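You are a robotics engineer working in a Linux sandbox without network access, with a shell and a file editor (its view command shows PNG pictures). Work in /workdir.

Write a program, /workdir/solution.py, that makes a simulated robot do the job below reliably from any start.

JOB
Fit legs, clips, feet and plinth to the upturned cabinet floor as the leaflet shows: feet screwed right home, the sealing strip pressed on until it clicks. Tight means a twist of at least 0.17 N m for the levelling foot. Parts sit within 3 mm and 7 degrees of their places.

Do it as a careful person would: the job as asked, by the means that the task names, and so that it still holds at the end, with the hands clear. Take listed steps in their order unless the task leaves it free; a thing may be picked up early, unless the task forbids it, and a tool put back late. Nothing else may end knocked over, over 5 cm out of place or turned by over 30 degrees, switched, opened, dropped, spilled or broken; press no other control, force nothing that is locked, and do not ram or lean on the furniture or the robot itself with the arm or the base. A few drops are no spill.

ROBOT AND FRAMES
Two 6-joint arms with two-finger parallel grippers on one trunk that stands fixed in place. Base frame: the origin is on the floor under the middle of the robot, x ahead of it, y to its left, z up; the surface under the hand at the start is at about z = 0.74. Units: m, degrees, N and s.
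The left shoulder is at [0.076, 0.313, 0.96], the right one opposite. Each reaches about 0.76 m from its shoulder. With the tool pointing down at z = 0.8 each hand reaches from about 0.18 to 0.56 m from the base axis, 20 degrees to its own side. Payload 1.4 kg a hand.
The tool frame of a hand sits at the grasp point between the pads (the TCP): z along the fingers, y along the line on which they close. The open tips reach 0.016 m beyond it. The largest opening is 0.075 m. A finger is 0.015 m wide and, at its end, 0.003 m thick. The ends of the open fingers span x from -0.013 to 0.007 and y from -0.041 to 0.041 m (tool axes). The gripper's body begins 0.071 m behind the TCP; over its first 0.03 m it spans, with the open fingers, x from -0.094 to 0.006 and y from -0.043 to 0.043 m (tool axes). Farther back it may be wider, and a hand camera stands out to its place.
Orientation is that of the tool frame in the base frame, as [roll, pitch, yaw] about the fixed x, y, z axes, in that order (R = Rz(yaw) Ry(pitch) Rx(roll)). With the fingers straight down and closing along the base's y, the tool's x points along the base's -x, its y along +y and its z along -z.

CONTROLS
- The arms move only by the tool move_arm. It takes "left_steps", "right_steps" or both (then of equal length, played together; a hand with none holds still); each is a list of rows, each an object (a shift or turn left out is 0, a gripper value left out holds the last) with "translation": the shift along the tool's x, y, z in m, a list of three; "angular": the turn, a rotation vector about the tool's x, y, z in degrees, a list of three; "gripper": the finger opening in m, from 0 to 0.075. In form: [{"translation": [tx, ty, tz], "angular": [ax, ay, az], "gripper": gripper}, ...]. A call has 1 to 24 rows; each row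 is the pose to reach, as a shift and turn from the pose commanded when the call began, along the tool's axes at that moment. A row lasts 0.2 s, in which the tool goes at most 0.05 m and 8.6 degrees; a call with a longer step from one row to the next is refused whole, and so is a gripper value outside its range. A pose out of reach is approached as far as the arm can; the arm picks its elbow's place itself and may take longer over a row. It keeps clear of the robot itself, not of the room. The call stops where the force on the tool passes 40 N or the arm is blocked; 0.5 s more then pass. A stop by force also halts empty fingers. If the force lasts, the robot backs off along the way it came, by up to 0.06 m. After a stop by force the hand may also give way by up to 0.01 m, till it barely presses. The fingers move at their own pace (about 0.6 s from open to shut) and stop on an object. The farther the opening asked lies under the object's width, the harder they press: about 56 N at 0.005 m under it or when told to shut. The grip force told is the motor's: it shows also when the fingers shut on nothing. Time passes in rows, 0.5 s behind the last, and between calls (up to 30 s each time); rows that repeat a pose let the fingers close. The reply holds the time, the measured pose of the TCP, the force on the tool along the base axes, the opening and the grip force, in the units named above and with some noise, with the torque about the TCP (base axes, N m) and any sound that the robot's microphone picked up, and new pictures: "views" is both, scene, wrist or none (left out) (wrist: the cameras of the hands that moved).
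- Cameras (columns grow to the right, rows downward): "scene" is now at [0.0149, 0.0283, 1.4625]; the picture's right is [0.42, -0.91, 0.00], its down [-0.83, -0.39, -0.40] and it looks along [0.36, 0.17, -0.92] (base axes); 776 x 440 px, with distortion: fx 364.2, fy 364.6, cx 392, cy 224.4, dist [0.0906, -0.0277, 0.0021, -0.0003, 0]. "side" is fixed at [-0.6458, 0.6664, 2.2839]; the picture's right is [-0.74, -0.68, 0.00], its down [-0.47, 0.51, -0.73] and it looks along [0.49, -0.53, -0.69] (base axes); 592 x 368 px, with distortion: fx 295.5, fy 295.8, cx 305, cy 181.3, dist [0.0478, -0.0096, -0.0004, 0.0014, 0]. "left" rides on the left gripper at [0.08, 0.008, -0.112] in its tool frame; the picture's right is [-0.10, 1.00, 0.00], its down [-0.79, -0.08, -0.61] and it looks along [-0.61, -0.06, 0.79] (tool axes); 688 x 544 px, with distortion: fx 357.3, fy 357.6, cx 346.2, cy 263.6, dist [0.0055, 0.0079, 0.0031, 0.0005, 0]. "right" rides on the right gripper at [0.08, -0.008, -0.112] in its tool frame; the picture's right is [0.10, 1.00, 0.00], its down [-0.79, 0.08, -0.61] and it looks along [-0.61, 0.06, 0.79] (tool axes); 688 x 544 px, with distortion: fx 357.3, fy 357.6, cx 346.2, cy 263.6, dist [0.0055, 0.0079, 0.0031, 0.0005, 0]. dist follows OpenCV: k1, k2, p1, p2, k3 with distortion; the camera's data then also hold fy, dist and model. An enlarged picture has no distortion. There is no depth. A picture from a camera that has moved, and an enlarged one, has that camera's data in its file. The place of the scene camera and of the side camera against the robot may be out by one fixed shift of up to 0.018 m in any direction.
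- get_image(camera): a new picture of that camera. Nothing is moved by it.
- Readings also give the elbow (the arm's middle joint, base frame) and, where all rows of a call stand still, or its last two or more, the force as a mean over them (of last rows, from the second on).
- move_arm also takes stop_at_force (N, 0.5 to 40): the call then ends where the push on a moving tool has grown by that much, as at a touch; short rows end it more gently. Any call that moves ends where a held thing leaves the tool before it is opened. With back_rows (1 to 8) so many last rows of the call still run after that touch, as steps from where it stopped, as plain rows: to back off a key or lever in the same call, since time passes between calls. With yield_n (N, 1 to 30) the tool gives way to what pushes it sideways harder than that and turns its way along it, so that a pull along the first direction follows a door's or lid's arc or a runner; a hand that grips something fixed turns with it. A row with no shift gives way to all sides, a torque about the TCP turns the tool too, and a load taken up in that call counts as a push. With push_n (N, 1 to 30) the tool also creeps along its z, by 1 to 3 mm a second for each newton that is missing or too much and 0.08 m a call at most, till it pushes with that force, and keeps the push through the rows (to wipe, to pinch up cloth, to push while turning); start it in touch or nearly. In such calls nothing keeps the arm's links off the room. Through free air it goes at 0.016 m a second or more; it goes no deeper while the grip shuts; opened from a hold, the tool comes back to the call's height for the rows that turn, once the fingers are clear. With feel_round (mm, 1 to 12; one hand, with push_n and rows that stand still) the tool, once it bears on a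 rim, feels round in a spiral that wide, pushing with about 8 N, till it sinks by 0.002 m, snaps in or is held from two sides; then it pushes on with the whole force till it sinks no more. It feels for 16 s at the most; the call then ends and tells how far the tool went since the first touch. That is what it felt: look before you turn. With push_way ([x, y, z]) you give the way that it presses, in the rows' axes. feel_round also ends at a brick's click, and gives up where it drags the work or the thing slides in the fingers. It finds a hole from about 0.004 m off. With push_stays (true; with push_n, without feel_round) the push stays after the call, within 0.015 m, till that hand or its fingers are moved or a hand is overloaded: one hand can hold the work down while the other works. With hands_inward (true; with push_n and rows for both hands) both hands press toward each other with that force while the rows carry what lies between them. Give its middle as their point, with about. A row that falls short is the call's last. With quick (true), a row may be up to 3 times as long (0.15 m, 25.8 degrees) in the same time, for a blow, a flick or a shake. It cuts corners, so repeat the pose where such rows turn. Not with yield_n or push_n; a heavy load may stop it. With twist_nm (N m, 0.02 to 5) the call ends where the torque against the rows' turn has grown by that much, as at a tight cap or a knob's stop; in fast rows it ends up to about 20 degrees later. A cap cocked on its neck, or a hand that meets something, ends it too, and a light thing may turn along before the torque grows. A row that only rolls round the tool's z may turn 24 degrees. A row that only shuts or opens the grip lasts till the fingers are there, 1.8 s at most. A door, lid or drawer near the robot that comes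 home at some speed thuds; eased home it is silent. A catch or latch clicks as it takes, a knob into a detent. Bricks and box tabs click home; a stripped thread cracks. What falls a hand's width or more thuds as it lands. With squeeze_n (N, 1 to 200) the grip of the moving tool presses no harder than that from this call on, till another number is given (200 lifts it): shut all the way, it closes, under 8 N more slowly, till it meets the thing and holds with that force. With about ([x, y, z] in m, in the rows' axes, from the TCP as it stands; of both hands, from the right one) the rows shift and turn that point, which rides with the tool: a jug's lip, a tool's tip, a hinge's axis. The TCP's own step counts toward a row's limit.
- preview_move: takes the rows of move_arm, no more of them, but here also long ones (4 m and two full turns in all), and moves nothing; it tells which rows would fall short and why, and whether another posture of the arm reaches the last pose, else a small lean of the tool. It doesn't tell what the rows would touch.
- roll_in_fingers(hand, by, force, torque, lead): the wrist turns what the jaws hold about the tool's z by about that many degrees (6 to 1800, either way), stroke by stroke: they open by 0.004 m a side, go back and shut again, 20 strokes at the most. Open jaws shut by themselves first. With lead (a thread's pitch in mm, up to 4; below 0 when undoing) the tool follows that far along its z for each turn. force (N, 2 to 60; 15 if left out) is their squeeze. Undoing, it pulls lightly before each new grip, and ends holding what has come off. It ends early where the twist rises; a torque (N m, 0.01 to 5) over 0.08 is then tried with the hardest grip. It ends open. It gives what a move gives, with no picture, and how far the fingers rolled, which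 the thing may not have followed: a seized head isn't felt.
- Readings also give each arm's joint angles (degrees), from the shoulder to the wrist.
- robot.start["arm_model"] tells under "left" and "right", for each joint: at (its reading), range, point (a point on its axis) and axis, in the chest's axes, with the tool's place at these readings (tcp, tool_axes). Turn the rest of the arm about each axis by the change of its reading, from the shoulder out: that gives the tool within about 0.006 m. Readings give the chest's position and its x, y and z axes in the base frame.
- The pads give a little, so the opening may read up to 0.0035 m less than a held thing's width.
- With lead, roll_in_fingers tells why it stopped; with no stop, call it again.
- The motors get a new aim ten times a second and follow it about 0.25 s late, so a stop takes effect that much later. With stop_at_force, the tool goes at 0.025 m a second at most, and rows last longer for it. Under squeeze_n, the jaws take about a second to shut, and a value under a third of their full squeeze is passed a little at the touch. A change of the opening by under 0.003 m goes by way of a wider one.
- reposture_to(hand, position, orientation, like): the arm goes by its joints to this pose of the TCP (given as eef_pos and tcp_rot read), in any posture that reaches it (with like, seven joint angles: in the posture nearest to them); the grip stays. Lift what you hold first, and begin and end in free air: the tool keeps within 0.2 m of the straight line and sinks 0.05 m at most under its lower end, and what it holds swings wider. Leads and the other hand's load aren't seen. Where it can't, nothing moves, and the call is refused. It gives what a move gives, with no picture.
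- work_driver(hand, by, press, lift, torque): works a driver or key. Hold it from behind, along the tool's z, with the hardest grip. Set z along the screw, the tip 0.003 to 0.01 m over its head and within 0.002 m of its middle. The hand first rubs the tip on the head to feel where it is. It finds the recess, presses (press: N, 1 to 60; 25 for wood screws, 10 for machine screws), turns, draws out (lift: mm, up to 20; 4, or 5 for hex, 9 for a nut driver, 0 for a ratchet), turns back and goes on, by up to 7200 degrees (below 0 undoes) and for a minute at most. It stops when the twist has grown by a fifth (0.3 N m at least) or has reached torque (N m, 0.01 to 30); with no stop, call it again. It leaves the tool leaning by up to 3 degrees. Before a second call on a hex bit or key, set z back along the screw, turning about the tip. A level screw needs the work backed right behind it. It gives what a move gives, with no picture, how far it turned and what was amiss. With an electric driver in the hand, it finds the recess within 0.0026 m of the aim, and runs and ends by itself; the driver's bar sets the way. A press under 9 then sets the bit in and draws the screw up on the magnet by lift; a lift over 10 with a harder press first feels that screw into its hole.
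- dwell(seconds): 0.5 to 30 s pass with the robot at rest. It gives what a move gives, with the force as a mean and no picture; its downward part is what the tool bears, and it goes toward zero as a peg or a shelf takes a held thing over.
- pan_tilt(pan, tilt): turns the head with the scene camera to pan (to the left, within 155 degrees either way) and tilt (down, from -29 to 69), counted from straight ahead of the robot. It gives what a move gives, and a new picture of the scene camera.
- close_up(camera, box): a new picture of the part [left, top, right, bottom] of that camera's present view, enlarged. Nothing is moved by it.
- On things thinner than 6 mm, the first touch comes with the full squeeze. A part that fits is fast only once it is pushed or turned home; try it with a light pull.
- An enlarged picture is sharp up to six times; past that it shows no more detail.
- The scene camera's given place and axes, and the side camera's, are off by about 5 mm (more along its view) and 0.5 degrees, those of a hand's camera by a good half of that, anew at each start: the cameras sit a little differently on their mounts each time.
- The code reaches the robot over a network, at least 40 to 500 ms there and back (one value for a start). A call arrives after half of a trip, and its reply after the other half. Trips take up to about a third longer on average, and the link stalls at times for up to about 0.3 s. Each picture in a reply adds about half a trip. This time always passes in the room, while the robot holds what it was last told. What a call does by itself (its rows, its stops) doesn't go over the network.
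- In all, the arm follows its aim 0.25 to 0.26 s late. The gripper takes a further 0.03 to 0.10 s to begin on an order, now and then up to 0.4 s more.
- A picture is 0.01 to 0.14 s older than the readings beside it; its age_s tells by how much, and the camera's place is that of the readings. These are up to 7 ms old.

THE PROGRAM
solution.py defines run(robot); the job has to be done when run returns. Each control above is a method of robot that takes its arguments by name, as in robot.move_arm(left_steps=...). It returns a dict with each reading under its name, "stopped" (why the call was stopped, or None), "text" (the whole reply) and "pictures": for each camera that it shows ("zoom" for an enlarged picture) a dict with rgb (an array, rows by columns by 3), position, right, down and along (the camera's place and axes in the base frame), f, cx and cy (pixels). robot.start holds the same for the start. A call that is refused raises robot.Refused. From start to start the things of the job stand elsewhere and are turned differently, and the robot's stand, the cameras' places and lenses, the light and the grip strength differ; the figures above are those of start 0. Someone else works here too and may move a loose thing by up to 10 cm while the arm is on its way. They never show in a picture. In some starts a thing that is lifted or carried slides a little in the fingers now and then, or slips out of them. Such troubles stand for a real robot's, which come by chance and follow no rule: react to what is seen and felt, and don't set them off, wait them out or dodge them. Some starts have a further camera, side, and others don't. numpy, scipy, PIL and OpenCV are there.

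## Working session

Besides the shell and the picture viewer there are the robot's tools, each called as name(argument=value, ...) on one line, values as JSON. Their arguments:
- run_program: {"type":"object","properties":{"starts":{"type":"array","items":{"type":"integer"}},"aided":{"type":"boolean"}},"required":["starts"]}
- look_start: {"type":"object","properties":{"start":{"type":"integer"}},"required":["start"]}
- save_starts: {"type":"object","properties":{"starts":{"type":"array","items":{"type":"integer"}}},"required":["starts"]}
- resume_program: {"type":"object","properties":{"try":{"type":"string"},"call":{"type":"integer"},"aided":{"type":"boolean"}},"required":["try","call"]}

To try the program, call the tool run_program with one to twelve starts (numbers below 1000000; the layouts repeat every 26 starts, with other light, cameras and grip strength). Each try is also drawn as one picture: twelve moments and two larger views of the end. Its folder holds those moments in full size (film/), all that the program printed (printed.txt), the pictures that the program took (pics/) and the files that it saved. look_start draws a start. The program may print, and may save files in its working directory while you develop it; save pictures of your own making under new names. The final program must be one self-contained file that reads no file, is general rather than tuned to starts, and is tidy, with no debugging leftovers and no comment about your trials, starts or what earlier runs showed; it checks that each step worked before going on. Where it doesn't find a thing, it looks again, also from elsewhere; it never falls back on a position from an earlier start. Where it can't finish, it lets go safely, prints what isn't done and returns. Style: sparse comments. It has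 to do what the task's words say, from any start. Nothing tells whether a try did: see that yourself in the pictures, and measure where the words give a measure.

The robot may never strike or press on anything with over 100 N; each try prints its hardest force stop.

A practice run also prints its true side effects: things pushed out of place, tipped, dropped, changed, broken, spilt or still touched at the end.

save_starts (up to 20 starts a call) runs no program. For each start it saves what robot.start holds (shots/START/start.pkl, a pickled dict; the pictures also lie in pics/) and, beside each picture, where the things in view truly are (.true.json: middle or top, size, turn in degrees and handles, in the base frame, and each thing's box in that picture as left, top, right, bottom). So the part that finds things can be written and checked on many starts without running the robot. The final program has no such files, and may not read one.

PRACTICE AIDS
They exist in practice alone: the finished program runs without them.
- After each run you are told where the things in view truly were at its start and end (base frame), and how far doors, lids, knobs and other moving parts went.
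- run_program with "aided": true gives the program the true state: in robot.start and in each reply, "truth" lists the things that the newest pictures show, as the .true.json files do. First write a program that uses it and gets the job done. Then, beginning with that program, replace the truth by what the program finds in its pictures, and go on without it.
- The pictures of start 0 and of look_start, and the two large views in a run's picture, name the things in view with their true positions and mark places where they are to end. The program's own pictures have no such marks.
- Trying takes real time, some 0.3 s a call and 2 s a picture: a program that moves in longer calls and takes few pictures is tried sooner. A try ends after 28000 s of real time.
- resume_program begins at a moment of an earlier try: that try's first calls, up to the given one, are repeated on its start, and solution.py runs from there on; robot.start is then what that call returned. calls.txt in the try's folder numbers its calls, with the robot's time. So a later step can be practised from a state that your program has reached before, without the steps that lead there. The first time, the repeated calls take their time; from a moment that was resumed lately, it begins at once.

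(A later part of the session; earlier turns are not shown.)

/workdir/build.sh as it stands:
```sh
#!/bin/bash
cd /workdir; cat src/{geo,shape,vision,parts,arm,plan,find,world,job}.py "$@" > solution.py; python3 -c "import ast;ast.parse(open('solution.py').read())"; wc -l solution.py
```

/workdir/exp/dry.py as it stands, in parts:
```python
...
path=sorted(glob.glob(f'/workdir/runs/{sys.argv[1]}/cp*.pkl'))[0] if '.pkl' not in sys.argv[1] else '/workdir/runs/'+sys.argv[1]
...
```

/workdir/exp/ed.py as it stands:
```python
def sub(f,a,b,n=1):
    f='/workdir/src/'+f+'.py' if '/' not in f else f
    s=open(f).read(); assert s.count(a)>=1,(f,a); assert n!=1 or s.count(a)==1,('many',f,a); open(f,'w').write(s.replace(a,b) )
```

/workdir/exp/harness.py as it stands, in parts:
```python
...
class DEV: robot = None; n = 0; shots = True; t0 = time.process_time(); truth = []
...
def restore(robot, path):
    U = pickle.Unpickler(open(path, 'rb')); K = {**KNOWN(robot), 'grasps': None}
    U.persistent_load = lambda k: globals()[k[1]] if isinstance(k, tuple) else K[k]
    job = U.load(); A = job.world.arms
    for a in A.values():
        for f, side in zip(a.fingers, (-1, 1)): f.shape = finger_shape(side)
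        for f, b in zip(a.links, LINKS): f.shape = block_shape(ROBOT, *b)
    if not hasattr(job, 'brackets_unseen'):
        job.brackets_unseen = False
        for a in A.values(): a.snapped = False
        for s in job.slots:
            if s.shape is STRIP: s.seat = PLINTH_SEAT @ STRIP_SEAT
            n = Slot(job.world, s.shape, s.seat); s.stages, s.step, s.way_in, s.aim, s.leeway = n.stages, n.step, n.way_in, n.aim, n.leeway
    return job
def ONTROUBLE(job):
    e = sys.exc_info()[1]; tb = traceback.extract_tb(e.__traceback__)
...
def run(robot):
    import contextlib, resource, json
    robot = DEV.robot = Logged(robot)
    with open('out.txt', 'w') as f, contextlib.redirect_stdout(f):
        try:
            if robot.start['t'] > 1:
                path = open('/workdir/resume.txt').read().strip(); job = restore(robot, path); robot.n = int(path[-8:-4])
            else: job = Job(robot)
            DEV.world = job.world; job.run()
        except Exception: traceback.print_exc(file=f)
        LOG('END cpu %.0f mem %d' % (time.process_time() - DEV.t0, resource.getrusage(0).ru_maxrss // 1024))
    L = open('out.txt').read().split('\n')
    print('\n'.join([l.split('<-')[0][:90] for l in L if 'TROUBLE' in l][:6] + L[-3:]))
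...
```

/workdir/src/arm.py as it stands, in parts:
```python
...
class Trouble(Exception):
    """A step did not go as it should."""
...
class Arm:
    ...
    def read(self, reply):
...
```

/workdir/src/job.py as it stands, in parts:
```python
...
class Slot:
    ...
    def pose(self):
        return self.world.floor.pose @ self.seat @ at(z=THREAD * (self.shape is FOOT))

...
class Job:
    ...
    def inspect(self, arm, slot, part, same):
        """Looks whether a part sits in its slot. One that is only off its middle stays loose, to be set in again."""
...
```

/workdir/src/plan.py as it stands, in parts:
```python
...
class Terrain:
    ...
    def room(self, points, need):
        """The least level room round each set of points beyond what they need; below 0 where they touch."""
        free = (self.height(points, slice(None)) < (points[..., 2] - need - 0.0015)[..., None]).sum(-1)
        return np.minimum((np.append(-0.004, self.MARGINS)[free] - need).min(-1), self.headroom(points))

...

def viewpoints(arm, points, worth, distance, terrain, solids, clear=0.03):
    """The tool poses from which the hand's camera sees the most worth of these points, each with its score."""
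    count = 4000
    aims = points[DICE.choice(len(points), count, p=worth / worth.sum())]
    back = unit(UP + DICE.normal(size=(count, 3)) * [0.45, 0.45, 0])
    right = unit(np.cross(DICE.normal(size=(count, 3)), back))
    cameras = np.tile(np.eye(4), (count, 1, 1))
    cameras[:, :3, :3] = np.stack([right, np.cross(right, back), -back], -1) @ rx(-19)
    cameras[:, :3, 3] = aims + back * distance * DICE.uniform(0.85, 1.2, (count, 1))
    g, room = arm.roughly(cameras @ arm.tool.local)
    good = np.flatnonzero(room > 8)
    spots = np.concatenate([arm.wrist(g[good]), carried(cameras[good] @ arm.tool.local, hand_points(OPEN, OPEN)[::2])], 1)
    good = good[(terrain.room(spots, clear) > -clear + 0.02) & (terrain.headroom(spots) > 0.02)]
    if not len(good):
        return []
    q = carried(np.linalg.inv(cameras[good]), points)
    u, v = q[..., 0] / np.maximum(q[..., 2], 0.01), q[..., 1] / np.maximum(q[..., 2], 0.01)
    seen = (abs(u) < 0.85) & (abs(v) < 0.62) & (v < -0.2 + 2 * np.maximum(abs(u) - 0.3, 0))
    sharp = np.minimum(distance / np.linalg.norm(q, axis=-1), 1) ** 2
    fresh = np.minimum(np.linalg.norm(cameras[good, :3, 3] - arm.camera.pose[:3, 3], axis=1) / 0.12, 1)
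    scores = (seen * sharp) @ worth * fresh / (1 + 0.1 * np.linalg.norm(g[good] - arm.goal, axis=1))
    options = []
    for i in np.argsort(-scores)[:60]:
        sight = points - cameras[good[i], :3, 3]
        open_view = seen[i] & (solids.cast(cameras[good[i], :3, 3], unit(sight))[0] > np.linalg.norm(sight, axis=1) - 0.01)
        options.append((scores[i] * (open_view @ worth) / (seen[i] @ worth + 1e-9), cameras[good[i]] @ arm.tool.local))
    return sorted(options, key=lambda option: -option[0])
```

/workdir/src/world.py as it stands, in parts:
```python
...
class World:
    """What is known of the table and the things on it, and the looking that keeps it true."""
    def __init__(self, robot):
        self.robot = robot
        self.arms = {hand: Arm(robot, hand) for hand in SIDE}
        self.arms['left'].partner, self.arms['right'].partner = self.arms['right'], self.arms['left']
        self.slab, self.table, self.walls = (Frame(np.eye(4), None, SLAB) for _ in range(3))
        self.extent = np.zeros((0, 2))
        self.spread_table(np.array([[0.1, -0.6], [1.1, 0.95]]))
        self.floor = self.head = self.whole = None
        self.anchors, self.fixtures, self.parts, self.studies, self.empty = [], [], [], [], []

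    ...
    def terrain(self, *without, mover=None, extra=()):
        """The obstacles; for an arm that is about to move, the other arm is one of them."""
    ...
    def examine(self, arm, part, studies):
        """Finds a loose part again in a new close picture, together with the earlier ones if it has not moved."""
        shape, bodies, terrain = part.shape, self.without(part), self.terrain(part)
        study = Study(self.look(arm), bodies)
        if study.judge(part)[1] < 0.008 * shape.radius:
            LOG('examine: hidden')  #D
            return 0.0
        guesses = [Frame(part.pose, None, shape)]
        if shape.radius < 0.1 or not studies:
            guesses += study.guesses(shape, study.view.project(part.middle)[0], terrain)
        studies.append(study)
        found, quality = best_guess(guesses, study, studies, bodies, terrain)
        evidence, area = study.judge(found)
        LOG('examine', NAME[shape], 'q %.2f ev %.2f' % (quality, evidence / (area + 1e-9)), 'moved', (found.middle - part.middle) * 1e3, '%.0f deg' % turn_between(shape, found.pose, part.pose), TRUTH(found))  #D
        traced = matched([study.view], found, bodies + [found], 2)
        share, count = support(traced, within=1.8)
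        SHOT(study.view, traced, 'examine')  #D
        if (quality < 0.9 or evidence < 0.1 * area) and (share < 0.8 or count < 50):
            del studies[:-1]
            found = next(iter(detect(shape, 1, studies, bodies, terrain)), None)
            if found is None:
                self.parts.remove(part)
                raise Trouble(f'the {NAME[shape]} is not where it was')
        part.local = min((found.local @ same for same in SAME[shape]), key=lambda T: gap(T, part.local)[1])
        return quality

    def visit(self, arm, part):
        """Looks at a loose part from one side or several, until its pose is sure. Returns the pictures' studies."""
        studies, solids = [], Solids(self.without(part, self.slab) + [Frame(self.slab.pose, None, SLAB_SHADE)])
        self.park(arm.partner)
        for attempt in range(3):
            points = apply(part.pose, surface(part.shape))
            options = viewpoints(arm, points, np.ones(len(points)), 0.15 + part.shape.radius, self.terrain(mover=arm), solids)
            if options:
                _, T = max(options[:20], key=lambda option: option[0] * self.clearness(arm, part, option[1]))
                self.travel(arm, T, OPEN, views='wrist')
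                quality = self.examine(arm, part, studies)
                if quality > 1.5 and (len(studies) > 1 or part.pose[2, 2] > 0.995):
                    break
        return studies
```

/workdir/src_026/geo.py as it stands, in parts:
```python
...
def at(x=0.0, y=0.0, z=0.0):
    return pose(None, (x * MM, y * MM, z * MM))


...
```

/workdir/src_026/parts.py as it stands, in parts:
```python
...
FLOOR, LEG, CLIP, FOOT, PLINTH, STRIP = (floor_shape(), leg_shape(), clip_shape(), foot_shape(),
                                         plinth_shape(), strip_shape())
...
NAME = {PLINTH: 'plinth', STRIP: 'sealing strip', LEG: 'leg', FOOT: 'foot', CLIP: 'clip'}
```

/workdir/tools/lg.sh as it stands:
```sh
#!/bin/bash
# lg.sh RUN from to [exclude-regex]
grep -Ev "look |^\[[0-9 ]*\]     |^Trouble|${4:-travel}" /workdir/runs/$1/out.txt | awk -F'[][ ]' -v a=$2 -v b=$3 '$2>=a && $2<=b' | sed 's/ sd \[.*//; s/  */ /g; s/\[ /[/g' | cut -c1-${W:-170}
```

```bash
cd /workdir; cat > /tmp/e.py <<'EOF'
exec(open('/workdir/exp/ed.py').read())
sub('plan',"def viewpoints(arm, points, worth, distance, terrain, solids, clear=0.03):","def viewpoints(arm, points, worth, distance, terrain, solids, shunned=()):")
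sub('plan',"(terrain.room(spots, clear) > -clear + 0.02)","(terrain.room(spots, 0.03) > -0.01)")
sub('plan',"fresh = np.minimum(np.linalg.norm(cameras[good, :3, 3] - arm.camera.pose[:3, 3], axis=1) / 0.12, 1)","fresh = np.minimum(cdist(cameras[good, :3, 3], [arm.camera.pose[:3, 3], *shunned]) / 0.12, 1).prod(1)")
sub('world',"self.anchors, self.fixtures, self.parts, self.studies, self.empty = [], [], [], [], []","self.anchors, self.fixtures, self.parts, self.studies, self.empty, self.poor_views = [], [], [], [], [], []")
sub('world',"""                self.parts.remove(part)
                raise Trouble(f'the {NAME[shape]} is not where it was')""","""                self.parts.remove(part)
                self.poor_views = self.poor_views[-3:] + [study.view.frame.pose[:3, 3]]
                raise Trouble(f'the {NAME[shape]} is not where it was')""")
sub('world',"""            options = viewpoints(arm, points, np.ones(len(points)), 0.15 + part.shape.radius, self.terrain(mover=arm), solids)
""","""            options = viewpoints(arm, points, np.ones(len(points)), 0.15 + part.shape.radius, self.terrain(mover=arm), solids,
                                 self.poor_views)
""")
sub('/workdir/exp/harness.py',"    return job\n","    job.world.poor_views = getattr(job.world, 'poor_views', [])\n    return job\n")
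EOF
python3 /tmp/e.py; grep -n "viewpoints(" src/*.py; W=170 tools/lg.sh 026_start3 610 730 'look|close up'
```

```text
src/plan.py:277:def viewpoints(arm, points, worth, distance, terrain, solids, shunned=()):
src/world.py:194:        for _, T in viewpoints(arm, points, worth, 0.36, self.terrain(mover=arm, extra=cover), Solids(self.bodies))[:1]:
src/world.py:352:            options = viewpoints(arm, points, np.ones(len(points)), 0.15 + part.shape.radius, self.terrain(mover=arm), solids,
[620 1508] stroke 96 total 1087 w 48.2 F [-2. 0.2 -0.7] M [-0.01 0.02 0.49] None 
[622 1512] refit foot 0.91 35 score 18 [0.25 0.13 -0. 0.13 -0.08 0.37]
[622 1512] TIGHT truth: d [-0. 0. 0.] tilt 0/0
[622 1512] FETCH plinth [0.36 0.67 0.8 ] left cost 9.5 truth: d [2. 1. -3.] tilt 6/5
[622 1512] travel left [0.33 0.6 0.94] 2 cut 0.0
[623 1524] examine plinth q 1.72 ev 0.86 moved [2.19 2.33 -2.54] 0 deg truth: d [0. -1. -1.] tilt 6/5
[623 1524] plan left cost 9.6 grasp [30. -8. 86.] w 16/28 tilt in part 15 world 13 take 1.1
[624 1534] travel left [0.33 0.67 0.88] 1 cut 0.0
[625 1537] examine plinth q 1.72 ev 0.90 moved [-0.23 -0.06 -1.14] 1 deg truth: d [0. -1. 0.] tilt 6/5
[630 1547] at [0.04 -0.25 -0.53 -0.75 -0.26 -0.69] [-0.1 0.1 0.1]
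[631 1549] shut 15.8 of 16.0 51.4 [1.3 1.6 5.7]
[633 1551] refit plinth 0.91 130 score 75 [0.47 -1.36 -0.01 2.09 0.91 -2. ]
[633 1551] DELIVER plinth left [('insert', inf), ('hand_over', 46.4), ('set_down', 8.7)]
[633 1551] travel left [0.33 0.52 0.88] 2 cut 0.0
[634 1557] TROUBLE the left arm stopped: stopped in row 10 (left hand): the held thing left the tool; the commanded pose is now the measured one <- advance:2269 deliver:2
[639 1564] travel left [0.12 0.58 1. ] 1 cut 0.0
[645 1567] overview ['0.99 283', '0.80 82', '0.59 106'] [0.42 0.19 0.74] -92.31778981151577
[645 1567] there leg [0.34 0.29 0.81] 0.26 312 1.00 12
[645 1567] there leg [0.33 0.08 0.81] -0.39 89 1.00 9
[645 1567] there foot [0.5 0.29 0.86] 0.25 432 1.00 30
[645 1567] REPORT cpu 160 extent [0.16 -0.46 0.99 0.79] missing {}
[645 1567] FETCH plinth [0.38 0.51 0.77] left cost inf truth: d [4. 1. 0.] tilt 101/100
[645 1567] travel left [0.15 0.56 0.86] 1 cut 0.0
[646 1578] examine plinth q 0.88 ev 0.18 moved [-11.17 2.46 5.78] 179 deg truth: d [16. -2. -6.] tilt 101/79
[646 1578] TROUBLE the plinth is not where it was <- advance:2275 fetch:2290 visit:1996 examine:1982
[648 1584] travel left [0.12 0.58 1. ] 1 cut 0.0
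[654 1588] overview ['0.99 283', '0.82 82', '0.60 107'] [0.42 0.19 0.74] -92.3049000095642
[654 1588] there leg [0.34 0.29 0.81] 0.19 324 1.00 12
[654 1588] there leg [0.33 0.09 0.81] -0.35 83 1.00 9
[654 1588] there foot [0.5 0.29 0.86] 0.09 422 1.00 30
[654 1588] REPORT cpu 168 extent [0.16 -0.46 0.99 0.79] missing {}
[654 1588] FETCH plinth [0.38 0.51 0.77] left cost inf truth: d [4. 1. 0.] tilt 101/100
[654 1588] travel left [0.23 0.55 0.93] 1 cut 0.0
[655 1598] examine plinth q 1.16 ev 0.38 moved [-0.12 -1.84 2.18] 179 deg truth: d [5. 3. -2.] tilt 101/78
[655 1598] travel left [0.39 0.53 0.9 ] 1 cut 0.0
[656 1602] examine plinth q 1.37 ev 0.86 moved [4.5 1.05 -1.79] 1 deg truth: d [0. 2. -0.] tilt 101/79
[656 1602] travel left [0.22 0.52 0.89] 1 cut 0.0
[657 1607] examine plinth q 1.25 ev 0.39 moved [-0.42 0.86 -0.01] 0 deg truth: d [-1. -0. -0.] tilt 101/79
[657 1607] travel left [0.43 0.46 0.85] 2 cut 0.0
[658 1614] examine plinth q 1.27 ev 0.31 moved [-0.26 0.26 -0.34] 0 deg truth: d [-1. -1. 0.] tilt 101/79
[665 1628] under [0.76 -0.14 -0.5 -1.38 -0.78 -0.84] [1.3 -0.9 -0.4]
[666 1630] shut 0.0 38.0 [1.1 0.2 -0.7]
[666 1630] TROUBLE the fingers did not shut on the plinth as they should <- advance:2275 fetch:2292 scoop:2373
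[670 1637] travel left [0.12 0.58 1. ] 1 cut 0.0
[676 1641] overview ['0.99 284', '0.83 65', '0.60 108'] [0.42 0.19 0.74] -92.26593929447044
[676 1641] there leg [0.34 0.29 0.81] 0.18 320 1.00 12
[676 1641] there leg [0.33 0.09 0.81] -0.29 86 0.89 9
[676 1641] there foot [0.5 0.29 0.86] 0.15 422 1.00 30
[676 1641] REPORT cpu 179 extent [0.16 -0.46 0.99 0.79] missing {}
[676 1641] FETCH plinth [0.38 0.51 0.77] left cost inf truth: d [1. 0. 0.] tilt 101/79
[676 1641] travel left [0.22 0.47 0.91] 1 cut 0.0
[677 1651] examine plinth q 0.63 ev 0.15 moved [0.61 33.53 -4.95] 11 deg truth: d [-12. -6. 8.] tilt 106/89
[677 1651] TROUBLE the plinth is not where it was <- advance:2275 fetch:2290 visit:1996 examine:1982
[679 1658] travel left [0.12 0.58 1. ] 1 cut 0.0
[685 1662] overview ['0.99 285', '0.72 82', '0.59 108'] [0.42 0.19 0.74] -92.23410715062427
[685 1662] there leg [0.34 0.29 0.81] 0.27 305 1.00 12
[685 1662] there leg [0.33 0.09 0.81] -0.32 80 0.89 9
[685 1662] there foot [0.5 0.29 0.86] 0.26 431 1.00 30
[685 1662] REPORT cpu 188 extent [0.16 -0.46 0.99 0.79] missing {}
[685 1662] FETCH plinth [0.37 0.54 0.77] left cost inf truth: d [-1. -2. 1.] tilt 106/75
[685 1662] travel left [0.33 0.47 0.96] 1 cut 0.0
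[686 1675] examine plinth q 1.53 ev 0.82 moved [-2.19 -3.47 -4.61] 16 deg truth: d [2. 1. 5.] tilt 106/91
[686 1675] travel left [0.32 0.4 0.92] 1 cut 0.0
[687 1679] examine plinth q 1.61 ev 0.80 moved [1.93 1.44 6.73] 180 deg truth: d [0. -1. -1.] tilt 106/106
[687 1679] travel left [0.4 0.48 0.85] 2 cut 0.0
[688 1685] examine plinth q 1.39 ev 0.50 moved [1.61 -1.87 0.51] 179 deg truth: d [-1. 1. -2.] tilt 106/73
[695 1698] under [0.45 0.08 -0.14 -1.37 0.27 -0.89] [1.4 -0.2 -0.8]
[696 1700] shut 0.0 39.3 [-0.6 -0.1 0.8]
[696 1700] TROUBLE the fingers did not shut on the plinth as they should <- advance:2275 fetch:2292 scoop:2373
[700 1708] travel left [0.12 0.58 1. ] 1 cut 0.0
[706 1711] overview ['0.99 287', '0.83 59', '0.63 108'] [0.42 0.19 0.74] -92.21243361996132
[706 1711] there leg [0.34 0.29 0.81] 0.19 326 1.00 12
[706 1711] there leg [0.33 0.09 0.81] -0.25 86 0.89 9
[706 1711] there foot [0.5 0.29 0.86] 0.14 425 1.00 30
[706 1711] there plinth [0.37 0.54 0.77] 0.26 28915 0.05 99
[706 1711] REPORT cpu 197 extent [0.16 -0.46 0.99 0.79] missing {}
[706 1711] FETCH plinth [0.37 0.54 0.77] left cost inf truth: d [-2. 2. -2.] tilt 106/73
[706 1711] travel left [0.26 0.51 0.94] 1 cut 0.0
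[707 1721] examine plinth q 1.56 ev 0.87 moved [-12. 28.51 -5.17] 179 deg truth: d [-0. 1. 6.] tilt 94/83
[707 1721] travel left [0.46 0.5 0.9 ] 1 cut 0.0
[708 1727] examine plinth q 1.67 ev 0.92 moved [-0.88 1.36 7.55] 180 deg truth: d [0. -1. -1.] tilt 94/86
[708 1727] travel left [0.38 0.51 0.85] 1 cut 0.0
[709 1733] examine plinth q 1.56 ev 0.30 moved [0.02 -0. -0.45] 0 deg truth: d [0. -1. -1.] tilt 94/86
[716 1747] under [0.47 0.24 0.1 0.51 0.25 0.85] [1.5 0.9 -0.6]
[717 1749] shut 15.8 51.0 [1.3 2.4 1.7]
[719 1752] refit plinth 0.96 26 score 10 [-0.09 -5.12 -0.03 0.52 0.15 -3.08]
[719 1752] DELIVER plinth left [('insert', inf), ('hand_over', 16.7)]
[719 1752] travel left [0.42 0.04 1.03] 3 cut 0.0
[723 1770] refit plinth 0.82 120 score 28 [-0.12 -3.82 -0.21 -2. 0.09 -2.99]
[723 1770] refit plinth 0.83 120 score 32 [0.02 -0.02 -0.03 0.28 0.08 -0.01]
[723 1770] refit plinth 0.22 194 score -125 [-3.22 -2.18 -3.66 1.28 0.8 3.46]
[723 1770] refit plinth 0.28 200 score -124 [6.17 -0.36 0.72 0.44 11.92 0.26]
[723 1770] travel right [0.41 -0.09 1.02] 1 cut 0.0
[724 1779] refit plinth 0.82 82 score 19 [-0.28 -1.64 -0.01 -36.37 1.18 0.73]
[728 1787] reach [0.44 0.37 0.17 0.57 -0.89 -0.39] [-1.4 -0.5 1.2]
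[729 1789] shut 15.8 of 16.0 51.1 [1.1 -1.4 -0.9]
```

```bash
cd /workdir; cat > exp/hook2.py <<'EOF'
_done=set()
def _refit(s,views,part,spread):
    if any(f.function=='inspect' for f in inspect.stack(0)) and part.shape in (PLINTH,STRIP) and part.shape not in _done:
        _done.add(part.shape); part.local=part.local@at(x=3.2)
    return 1,1
World.refit=_refit
EOF
python3 - <<'EOF'
exec(open('/workdir/exp/ed.py').read())
sub('/workdir/exp/harness.py',"            DEV.world = job.world; job.run()","""            if os.path.exists('/workdir/hooks.py'): START = int(os.getcwd().split('start')[-1]); exec(open('/workdir/hooks.py').read())
            DEV.world = job.world; job.run()""")
EOF
(HOOK=exp/hook2.py SKIP=1 python3 exp/dry.py 026_start12 > out/d1.txt 2>&1 & HOOK=exp/hook2.py SKIP=1 python3 exp/dry.py 026_start4 > out/d2.txt 2>&1; wait); grep -v "entry\|stage" out/d1.txt | cut -c1-170; grep -v "entry\|stage" out/d2.txt | cut -c1-170
```

```text
[0 0] FETCH plinth [0.43 0.5  0.8 ] left cost 15.0 truth: none
[0 0] travel left [0.42 0.53 0.92] 2 cut 0.0
[1 3] plan left cost 15.0 grasp [-45.  -8.  86.] w 16/28 tilt in part 0 world 0 take 1.8
[2 4] travel left [0.48 0.5  0.89] 2 cut 0.0
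[8 12] at [-0.26  0.27  0.74  0.62 -0.37  2.22] [0 0 0]
[9 13] shut 14.0 of 16.0 0 [0 0 0]
[10 15] DELIVER plinth left [('insert', inf), ('hand_over', 47.3), ('set_down', 13.3)]
[10 15] travel left [0.29 0.16 0.87] 3 cut 0.0
[17 29] FETCH plinth [0.29 0.11 0.79] left cost 4.8 truth: none
[17 29] travel left [0.27 0.02 0.91] 1 cut 0.0
[18 31] plan left cost 4.8 grasp [ 0. -8. 86.] w 16/28 tilt in part 0 world 0 take 2.3
[19 32] travel left [0.28 0.11 0.87] 2 cut 0.0
[25 41] at [-0.09 -0.53  0.38  0.1  -0.   -0.07] [0 0 0]
[26 42] shut 14.0 of 16.0 0 [0 0 0]
[27 44] DELIVER plinth left [('insert', 2.5)]
[27 44] travel left [0.33 0.1  0.89] 2 cut 0.0
[42 60]   last [-0.    0.   -0.02] F [0 0 0] M [0. 0. 0.]
[44 63] INSPECT plinth [ 3.2 -0.   0. ] truth: none
[44 63] FETCH plinth [0.36 0.09 0.81] left cost 5.0 truth: none
[44 63] travel left [0.3  0.07 0.92] 1 cut 0.0
[45 66] plan left cost 5.0 grasp [ 0. -8. 86.] w 16/28 tilt in part 15 world 15 take 2.5
[46 67] travel left [0.35 0.09 0.89] 2 cut 0.0
[52 75] at [-0.11 -0.47 -0.69  0.1  -0.06 -0.02] [0 0 0]
[53 76] shut 14.0 of 16.0 0 [0 0 0]
[56 80] DELIVER plinth left [('insert', 2.4)]
[56 80] travel left [0.33 0.1  0.89] 1 cut 0.0
[71 96]   last [-0.    0.   -0.03] F [0 0 0] M [0. 0. 0.]
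[73 99] INSPECT plinth [ 0. -0.  0.] truth: none
[73 99] FITTED plinth truth: none
[73 99] FETCH sealing strip [ 0.42 -0.29  0.76] right cost 9.0 truth: none
[73 99] travel left [0.12 0.58 1.  ] 2 cut 0.0
[75 105] travel right [ 0.4  -0.31  0.89] 1 cut 0.0
[76 108] plan right cost 9.0 grasp [-27.33   0.    17.69] w 23/35 tilt in part 15 world 15 take 0.8
[77 109] travel right [ 0.4  -0.29  0.82] 1 cut 0.0
[83 117] at [ 0.31 -0.28 -0.72  0.09 -0.41 -0.07] [0 0 0]
[84 118] shut 20.6 of 22.6 0 [0 0 0]
[85 120] DELIVER sealing strip right [('insert', 7.5)]
[85 120] travel right [0.35 0.07 0.9 ] 2 cut 0.0
[95 134]   push [  4.2   -4.43 -10.  ] F [0 0 0] ['']
[98 137] INSPECT sealing strip [-3.2  0.  -0. ] truth: none
[98 137] FETCH sealing strip [0.35 0.1  0.86] left cost 11.7 truth: none
[98 137] travel right [ 0.29 -0.34  1.19] 1 cut 0.0
[99 141] travel left [0.36 0.14 1.02] 1 cut 0.0
[100 145] plan left cost 11.7 grasp [52.33 -0.   15.69] w 23/35 tilt in part 15 world 15 take 5.5
[101 146] travel left [0.35 0.15 0.91] 1 cut 0.0
[107 154] at [-0.4   0.16  0.86 -0.03 -0.09 -0.05] [0 0 0]
[108 155] shut 20.6 of 22.6 0 [0 0 0]
[109 157] DELIVER sealing strip left [('insert', 5.6)]
[109 157] travel left [0.35 0.15 0.9 ] 1 cut 0.0
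[119 167]   push [-1.21 -6.08 -6.13] F [0 0 0] ['']
[122 171] INSPECT sealing strip [0. 0. 0.] truth: none
[122 171] FITTED sealing strip truth: none
[122 171] travel left [0.35 0.1  0.91] 1 cut 0.0
[128 179]   press 0 10 [ 0.76 -0.5   0.7  -2.58 -3.38  4.95] F [0 0 0] ['heard: snap']
[130 182] travel left [0.12 0.58 1.  ] 1 cut 0.0
All parts are fitted.
026_start12 calls 132 sim 188 cpu 15
[0 0] FETCH plinth [0.35 0.65 0.79] left cost 10.5 truth: none
[0 0] travel left [0.33 0.63 0.93] 1 cut 0.0
[1 3] plan left cost 10.5 grasp [ 0. -8. 86.] w 16/28 tilt in part 15 world 10 take 1.0
[2 4] travel left [0.34 0.65 0.88] 2 cut 0.0
[8 12] at [ 0.37  0.07 -0.75  0.02  0.1  -0.02] [0 0 0]
[9 13] shut 14.0 of 16.0 0 [0 0 0]
[10 15] DELIVER plinth left [('insert', inf), ('hand_over', 44.9), ('set_down', 10.1)]
[10 15] travel left [0.36 0.51 0.88] 2 cut 0.0
[16 27] FETCH plinth [0.36 0.5  0.8 ] left cost 4.6 truth: none
[16 27] travel left [0.36 0.46 0.94] 1 cut 0.0
[17 30] plan left cost 4.6 grasp [-15.  -8.  86.] w 16/28 tilt in part 0 world 0 take 1.0
[18 31] travel left [0.38 0.5  0.89] 1 cut 0.0
[24 39] at [-0.02 -0.5  -0.75  0.11 -0.02 -0.01] [0 0 0]
[25 40] shut 14.0 of 16.0 0 [0 0 0]
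[26 42] DELIVER plinth left [('insert', 3.5)]
[26 42] travel left [0.27 0.17 0.89] 3 cut 0.0
[42 63]   last [ 0.01 -0.   -0.01] F [0 0 0] M [0. 0. 0.]
[44 66] INSPECT plinth [3.2 0.  0. ] truth: none
[44 66] FETCH plinth [0.3  0.15 0.81] left cost 4.2 truth: none
[44 66] travel left [0.28 0.18 0.95] 1 cut 0.0
[45 69] plan left cost 4.2 grasp [ 0. -8. 86.] w 16/28 tilt in part 15 world 15 take 2.0
[46 70] travel left [0.3  0.15 0.89] 2 cut 0.0
[52 79] at [-0.16 -0.48  0.46  0.09 -0.05 -0.07] [0 0 0]
[53 80] shut 14.0 of 16.0 0 [0 0 0]
[56 84] DELIVER plinth left [('insert', 2.0)]
[56 84] travel left [0.27 0.16 0.89] 1 cut 0.0
[71 100]   last [-0.01  0.   -0.02] F [0 0 0] M [0. 0. 0.]
[73 103] INSPECT plinth [0. 0. 0.] truth: none
[73 103] FITTED plinth truth: none
[73 103] FETCH sealing strip [ 0.32 -0.27  0.76] right cost 14.9 truth: none
[73 103] travel left [0.12 0.58 1.  ] 1 cut 0.0
[75 108] travel right [ 0.35 -0.25  0.89] 1 cut 0.0
[76 112] plan right cost 14.9 grasp [12.82 -0.   19.18] w 23/41 tilt in part 15 world 15 take 1.2
[77 113] travel right [ 0.31 -0.26  0.82] 1 cut 0.0
[83 122] at [-0.36 -0.19 -0.19  0.03 -0.91 -0.13] [0 0 0]
[84 123] shut 20.6 of 22.6 0 [0 0 0]
[85 125] DELIVER sealing strip right [('insert', 8.3)]
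[85 125] travel right [0.3  0.14 0.9 ] 2 cut 0.0
[95 139]   push [  5.35  -2.61 -10.79] F [0 0 0] ['']
[98 142] INSPECT sealing strip [3.2 0.  0. ] truth: none
[98 142] FETCH sealing strip [0.3  0.15 0.86] left cost 11.0 truth: none
[98 142] travel right [ 0.29 -0.34  1.19] 1 cut 0.0
[99 147] travel left [0.32 0.15 0.98] 1 cut 0.0
[100 150] plan left cost 11.0 grasp [-52.33   0.    15.69] w 23/35 tilt in part 15 world 15 take 5.2
[101 151] travel left [0.3  0.2  0.91] 1 cut 0.0
[107 159] at [-0.44  0.16  0.92 -0.05 -0.09 -0.06] [0 0 0]
[108 160] shut 20.6 of 22.6 0 [0 0 0]
[109 162] DELIVER sealing strip left [('insert', 5.2)]
[109 162] travel left [0.3  0.21 0.9 ] 1 cut 0.0
[119 172]   push [-3.04 -2.99 -4.14] F [0 0 0] ['']
[122 176] INSPECT sealing strip [ 0. -0.  0.] truth: none
[122 176] FITTED sealing strip truth: none
[122 176] travel left [0.3  0.15 0.91] 1 cut 0.0
[128 184]   press 0 10 [ 0.28 -0.27  0.8  -1.92 -1.86  3.51] F [0 0 0] ['heard: snap']
[130 187] travel left [0.12 0.58 1.  ] 1 cut 0.0
All parts are fitted.
026_start4 calls 132 sim 193 cpu 23
```

```bash
cd /workdir; cat > hooks.py <<'EOF'
if START in (19, 21, 12): job.slots[-2].aim = 3.0
if START in (20, 23, 4): job.slots[-1].aim = 4.0
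EOF
./build.sh exp/dev.py exp/harness.py; rm -rf src_027; cp -r src src_027; df -h /workdir | tail -1; du -sh runs
```

```text
2884 solution.py
/dev/vda        252G   11G   71G  14% /
9.0G	runs
```

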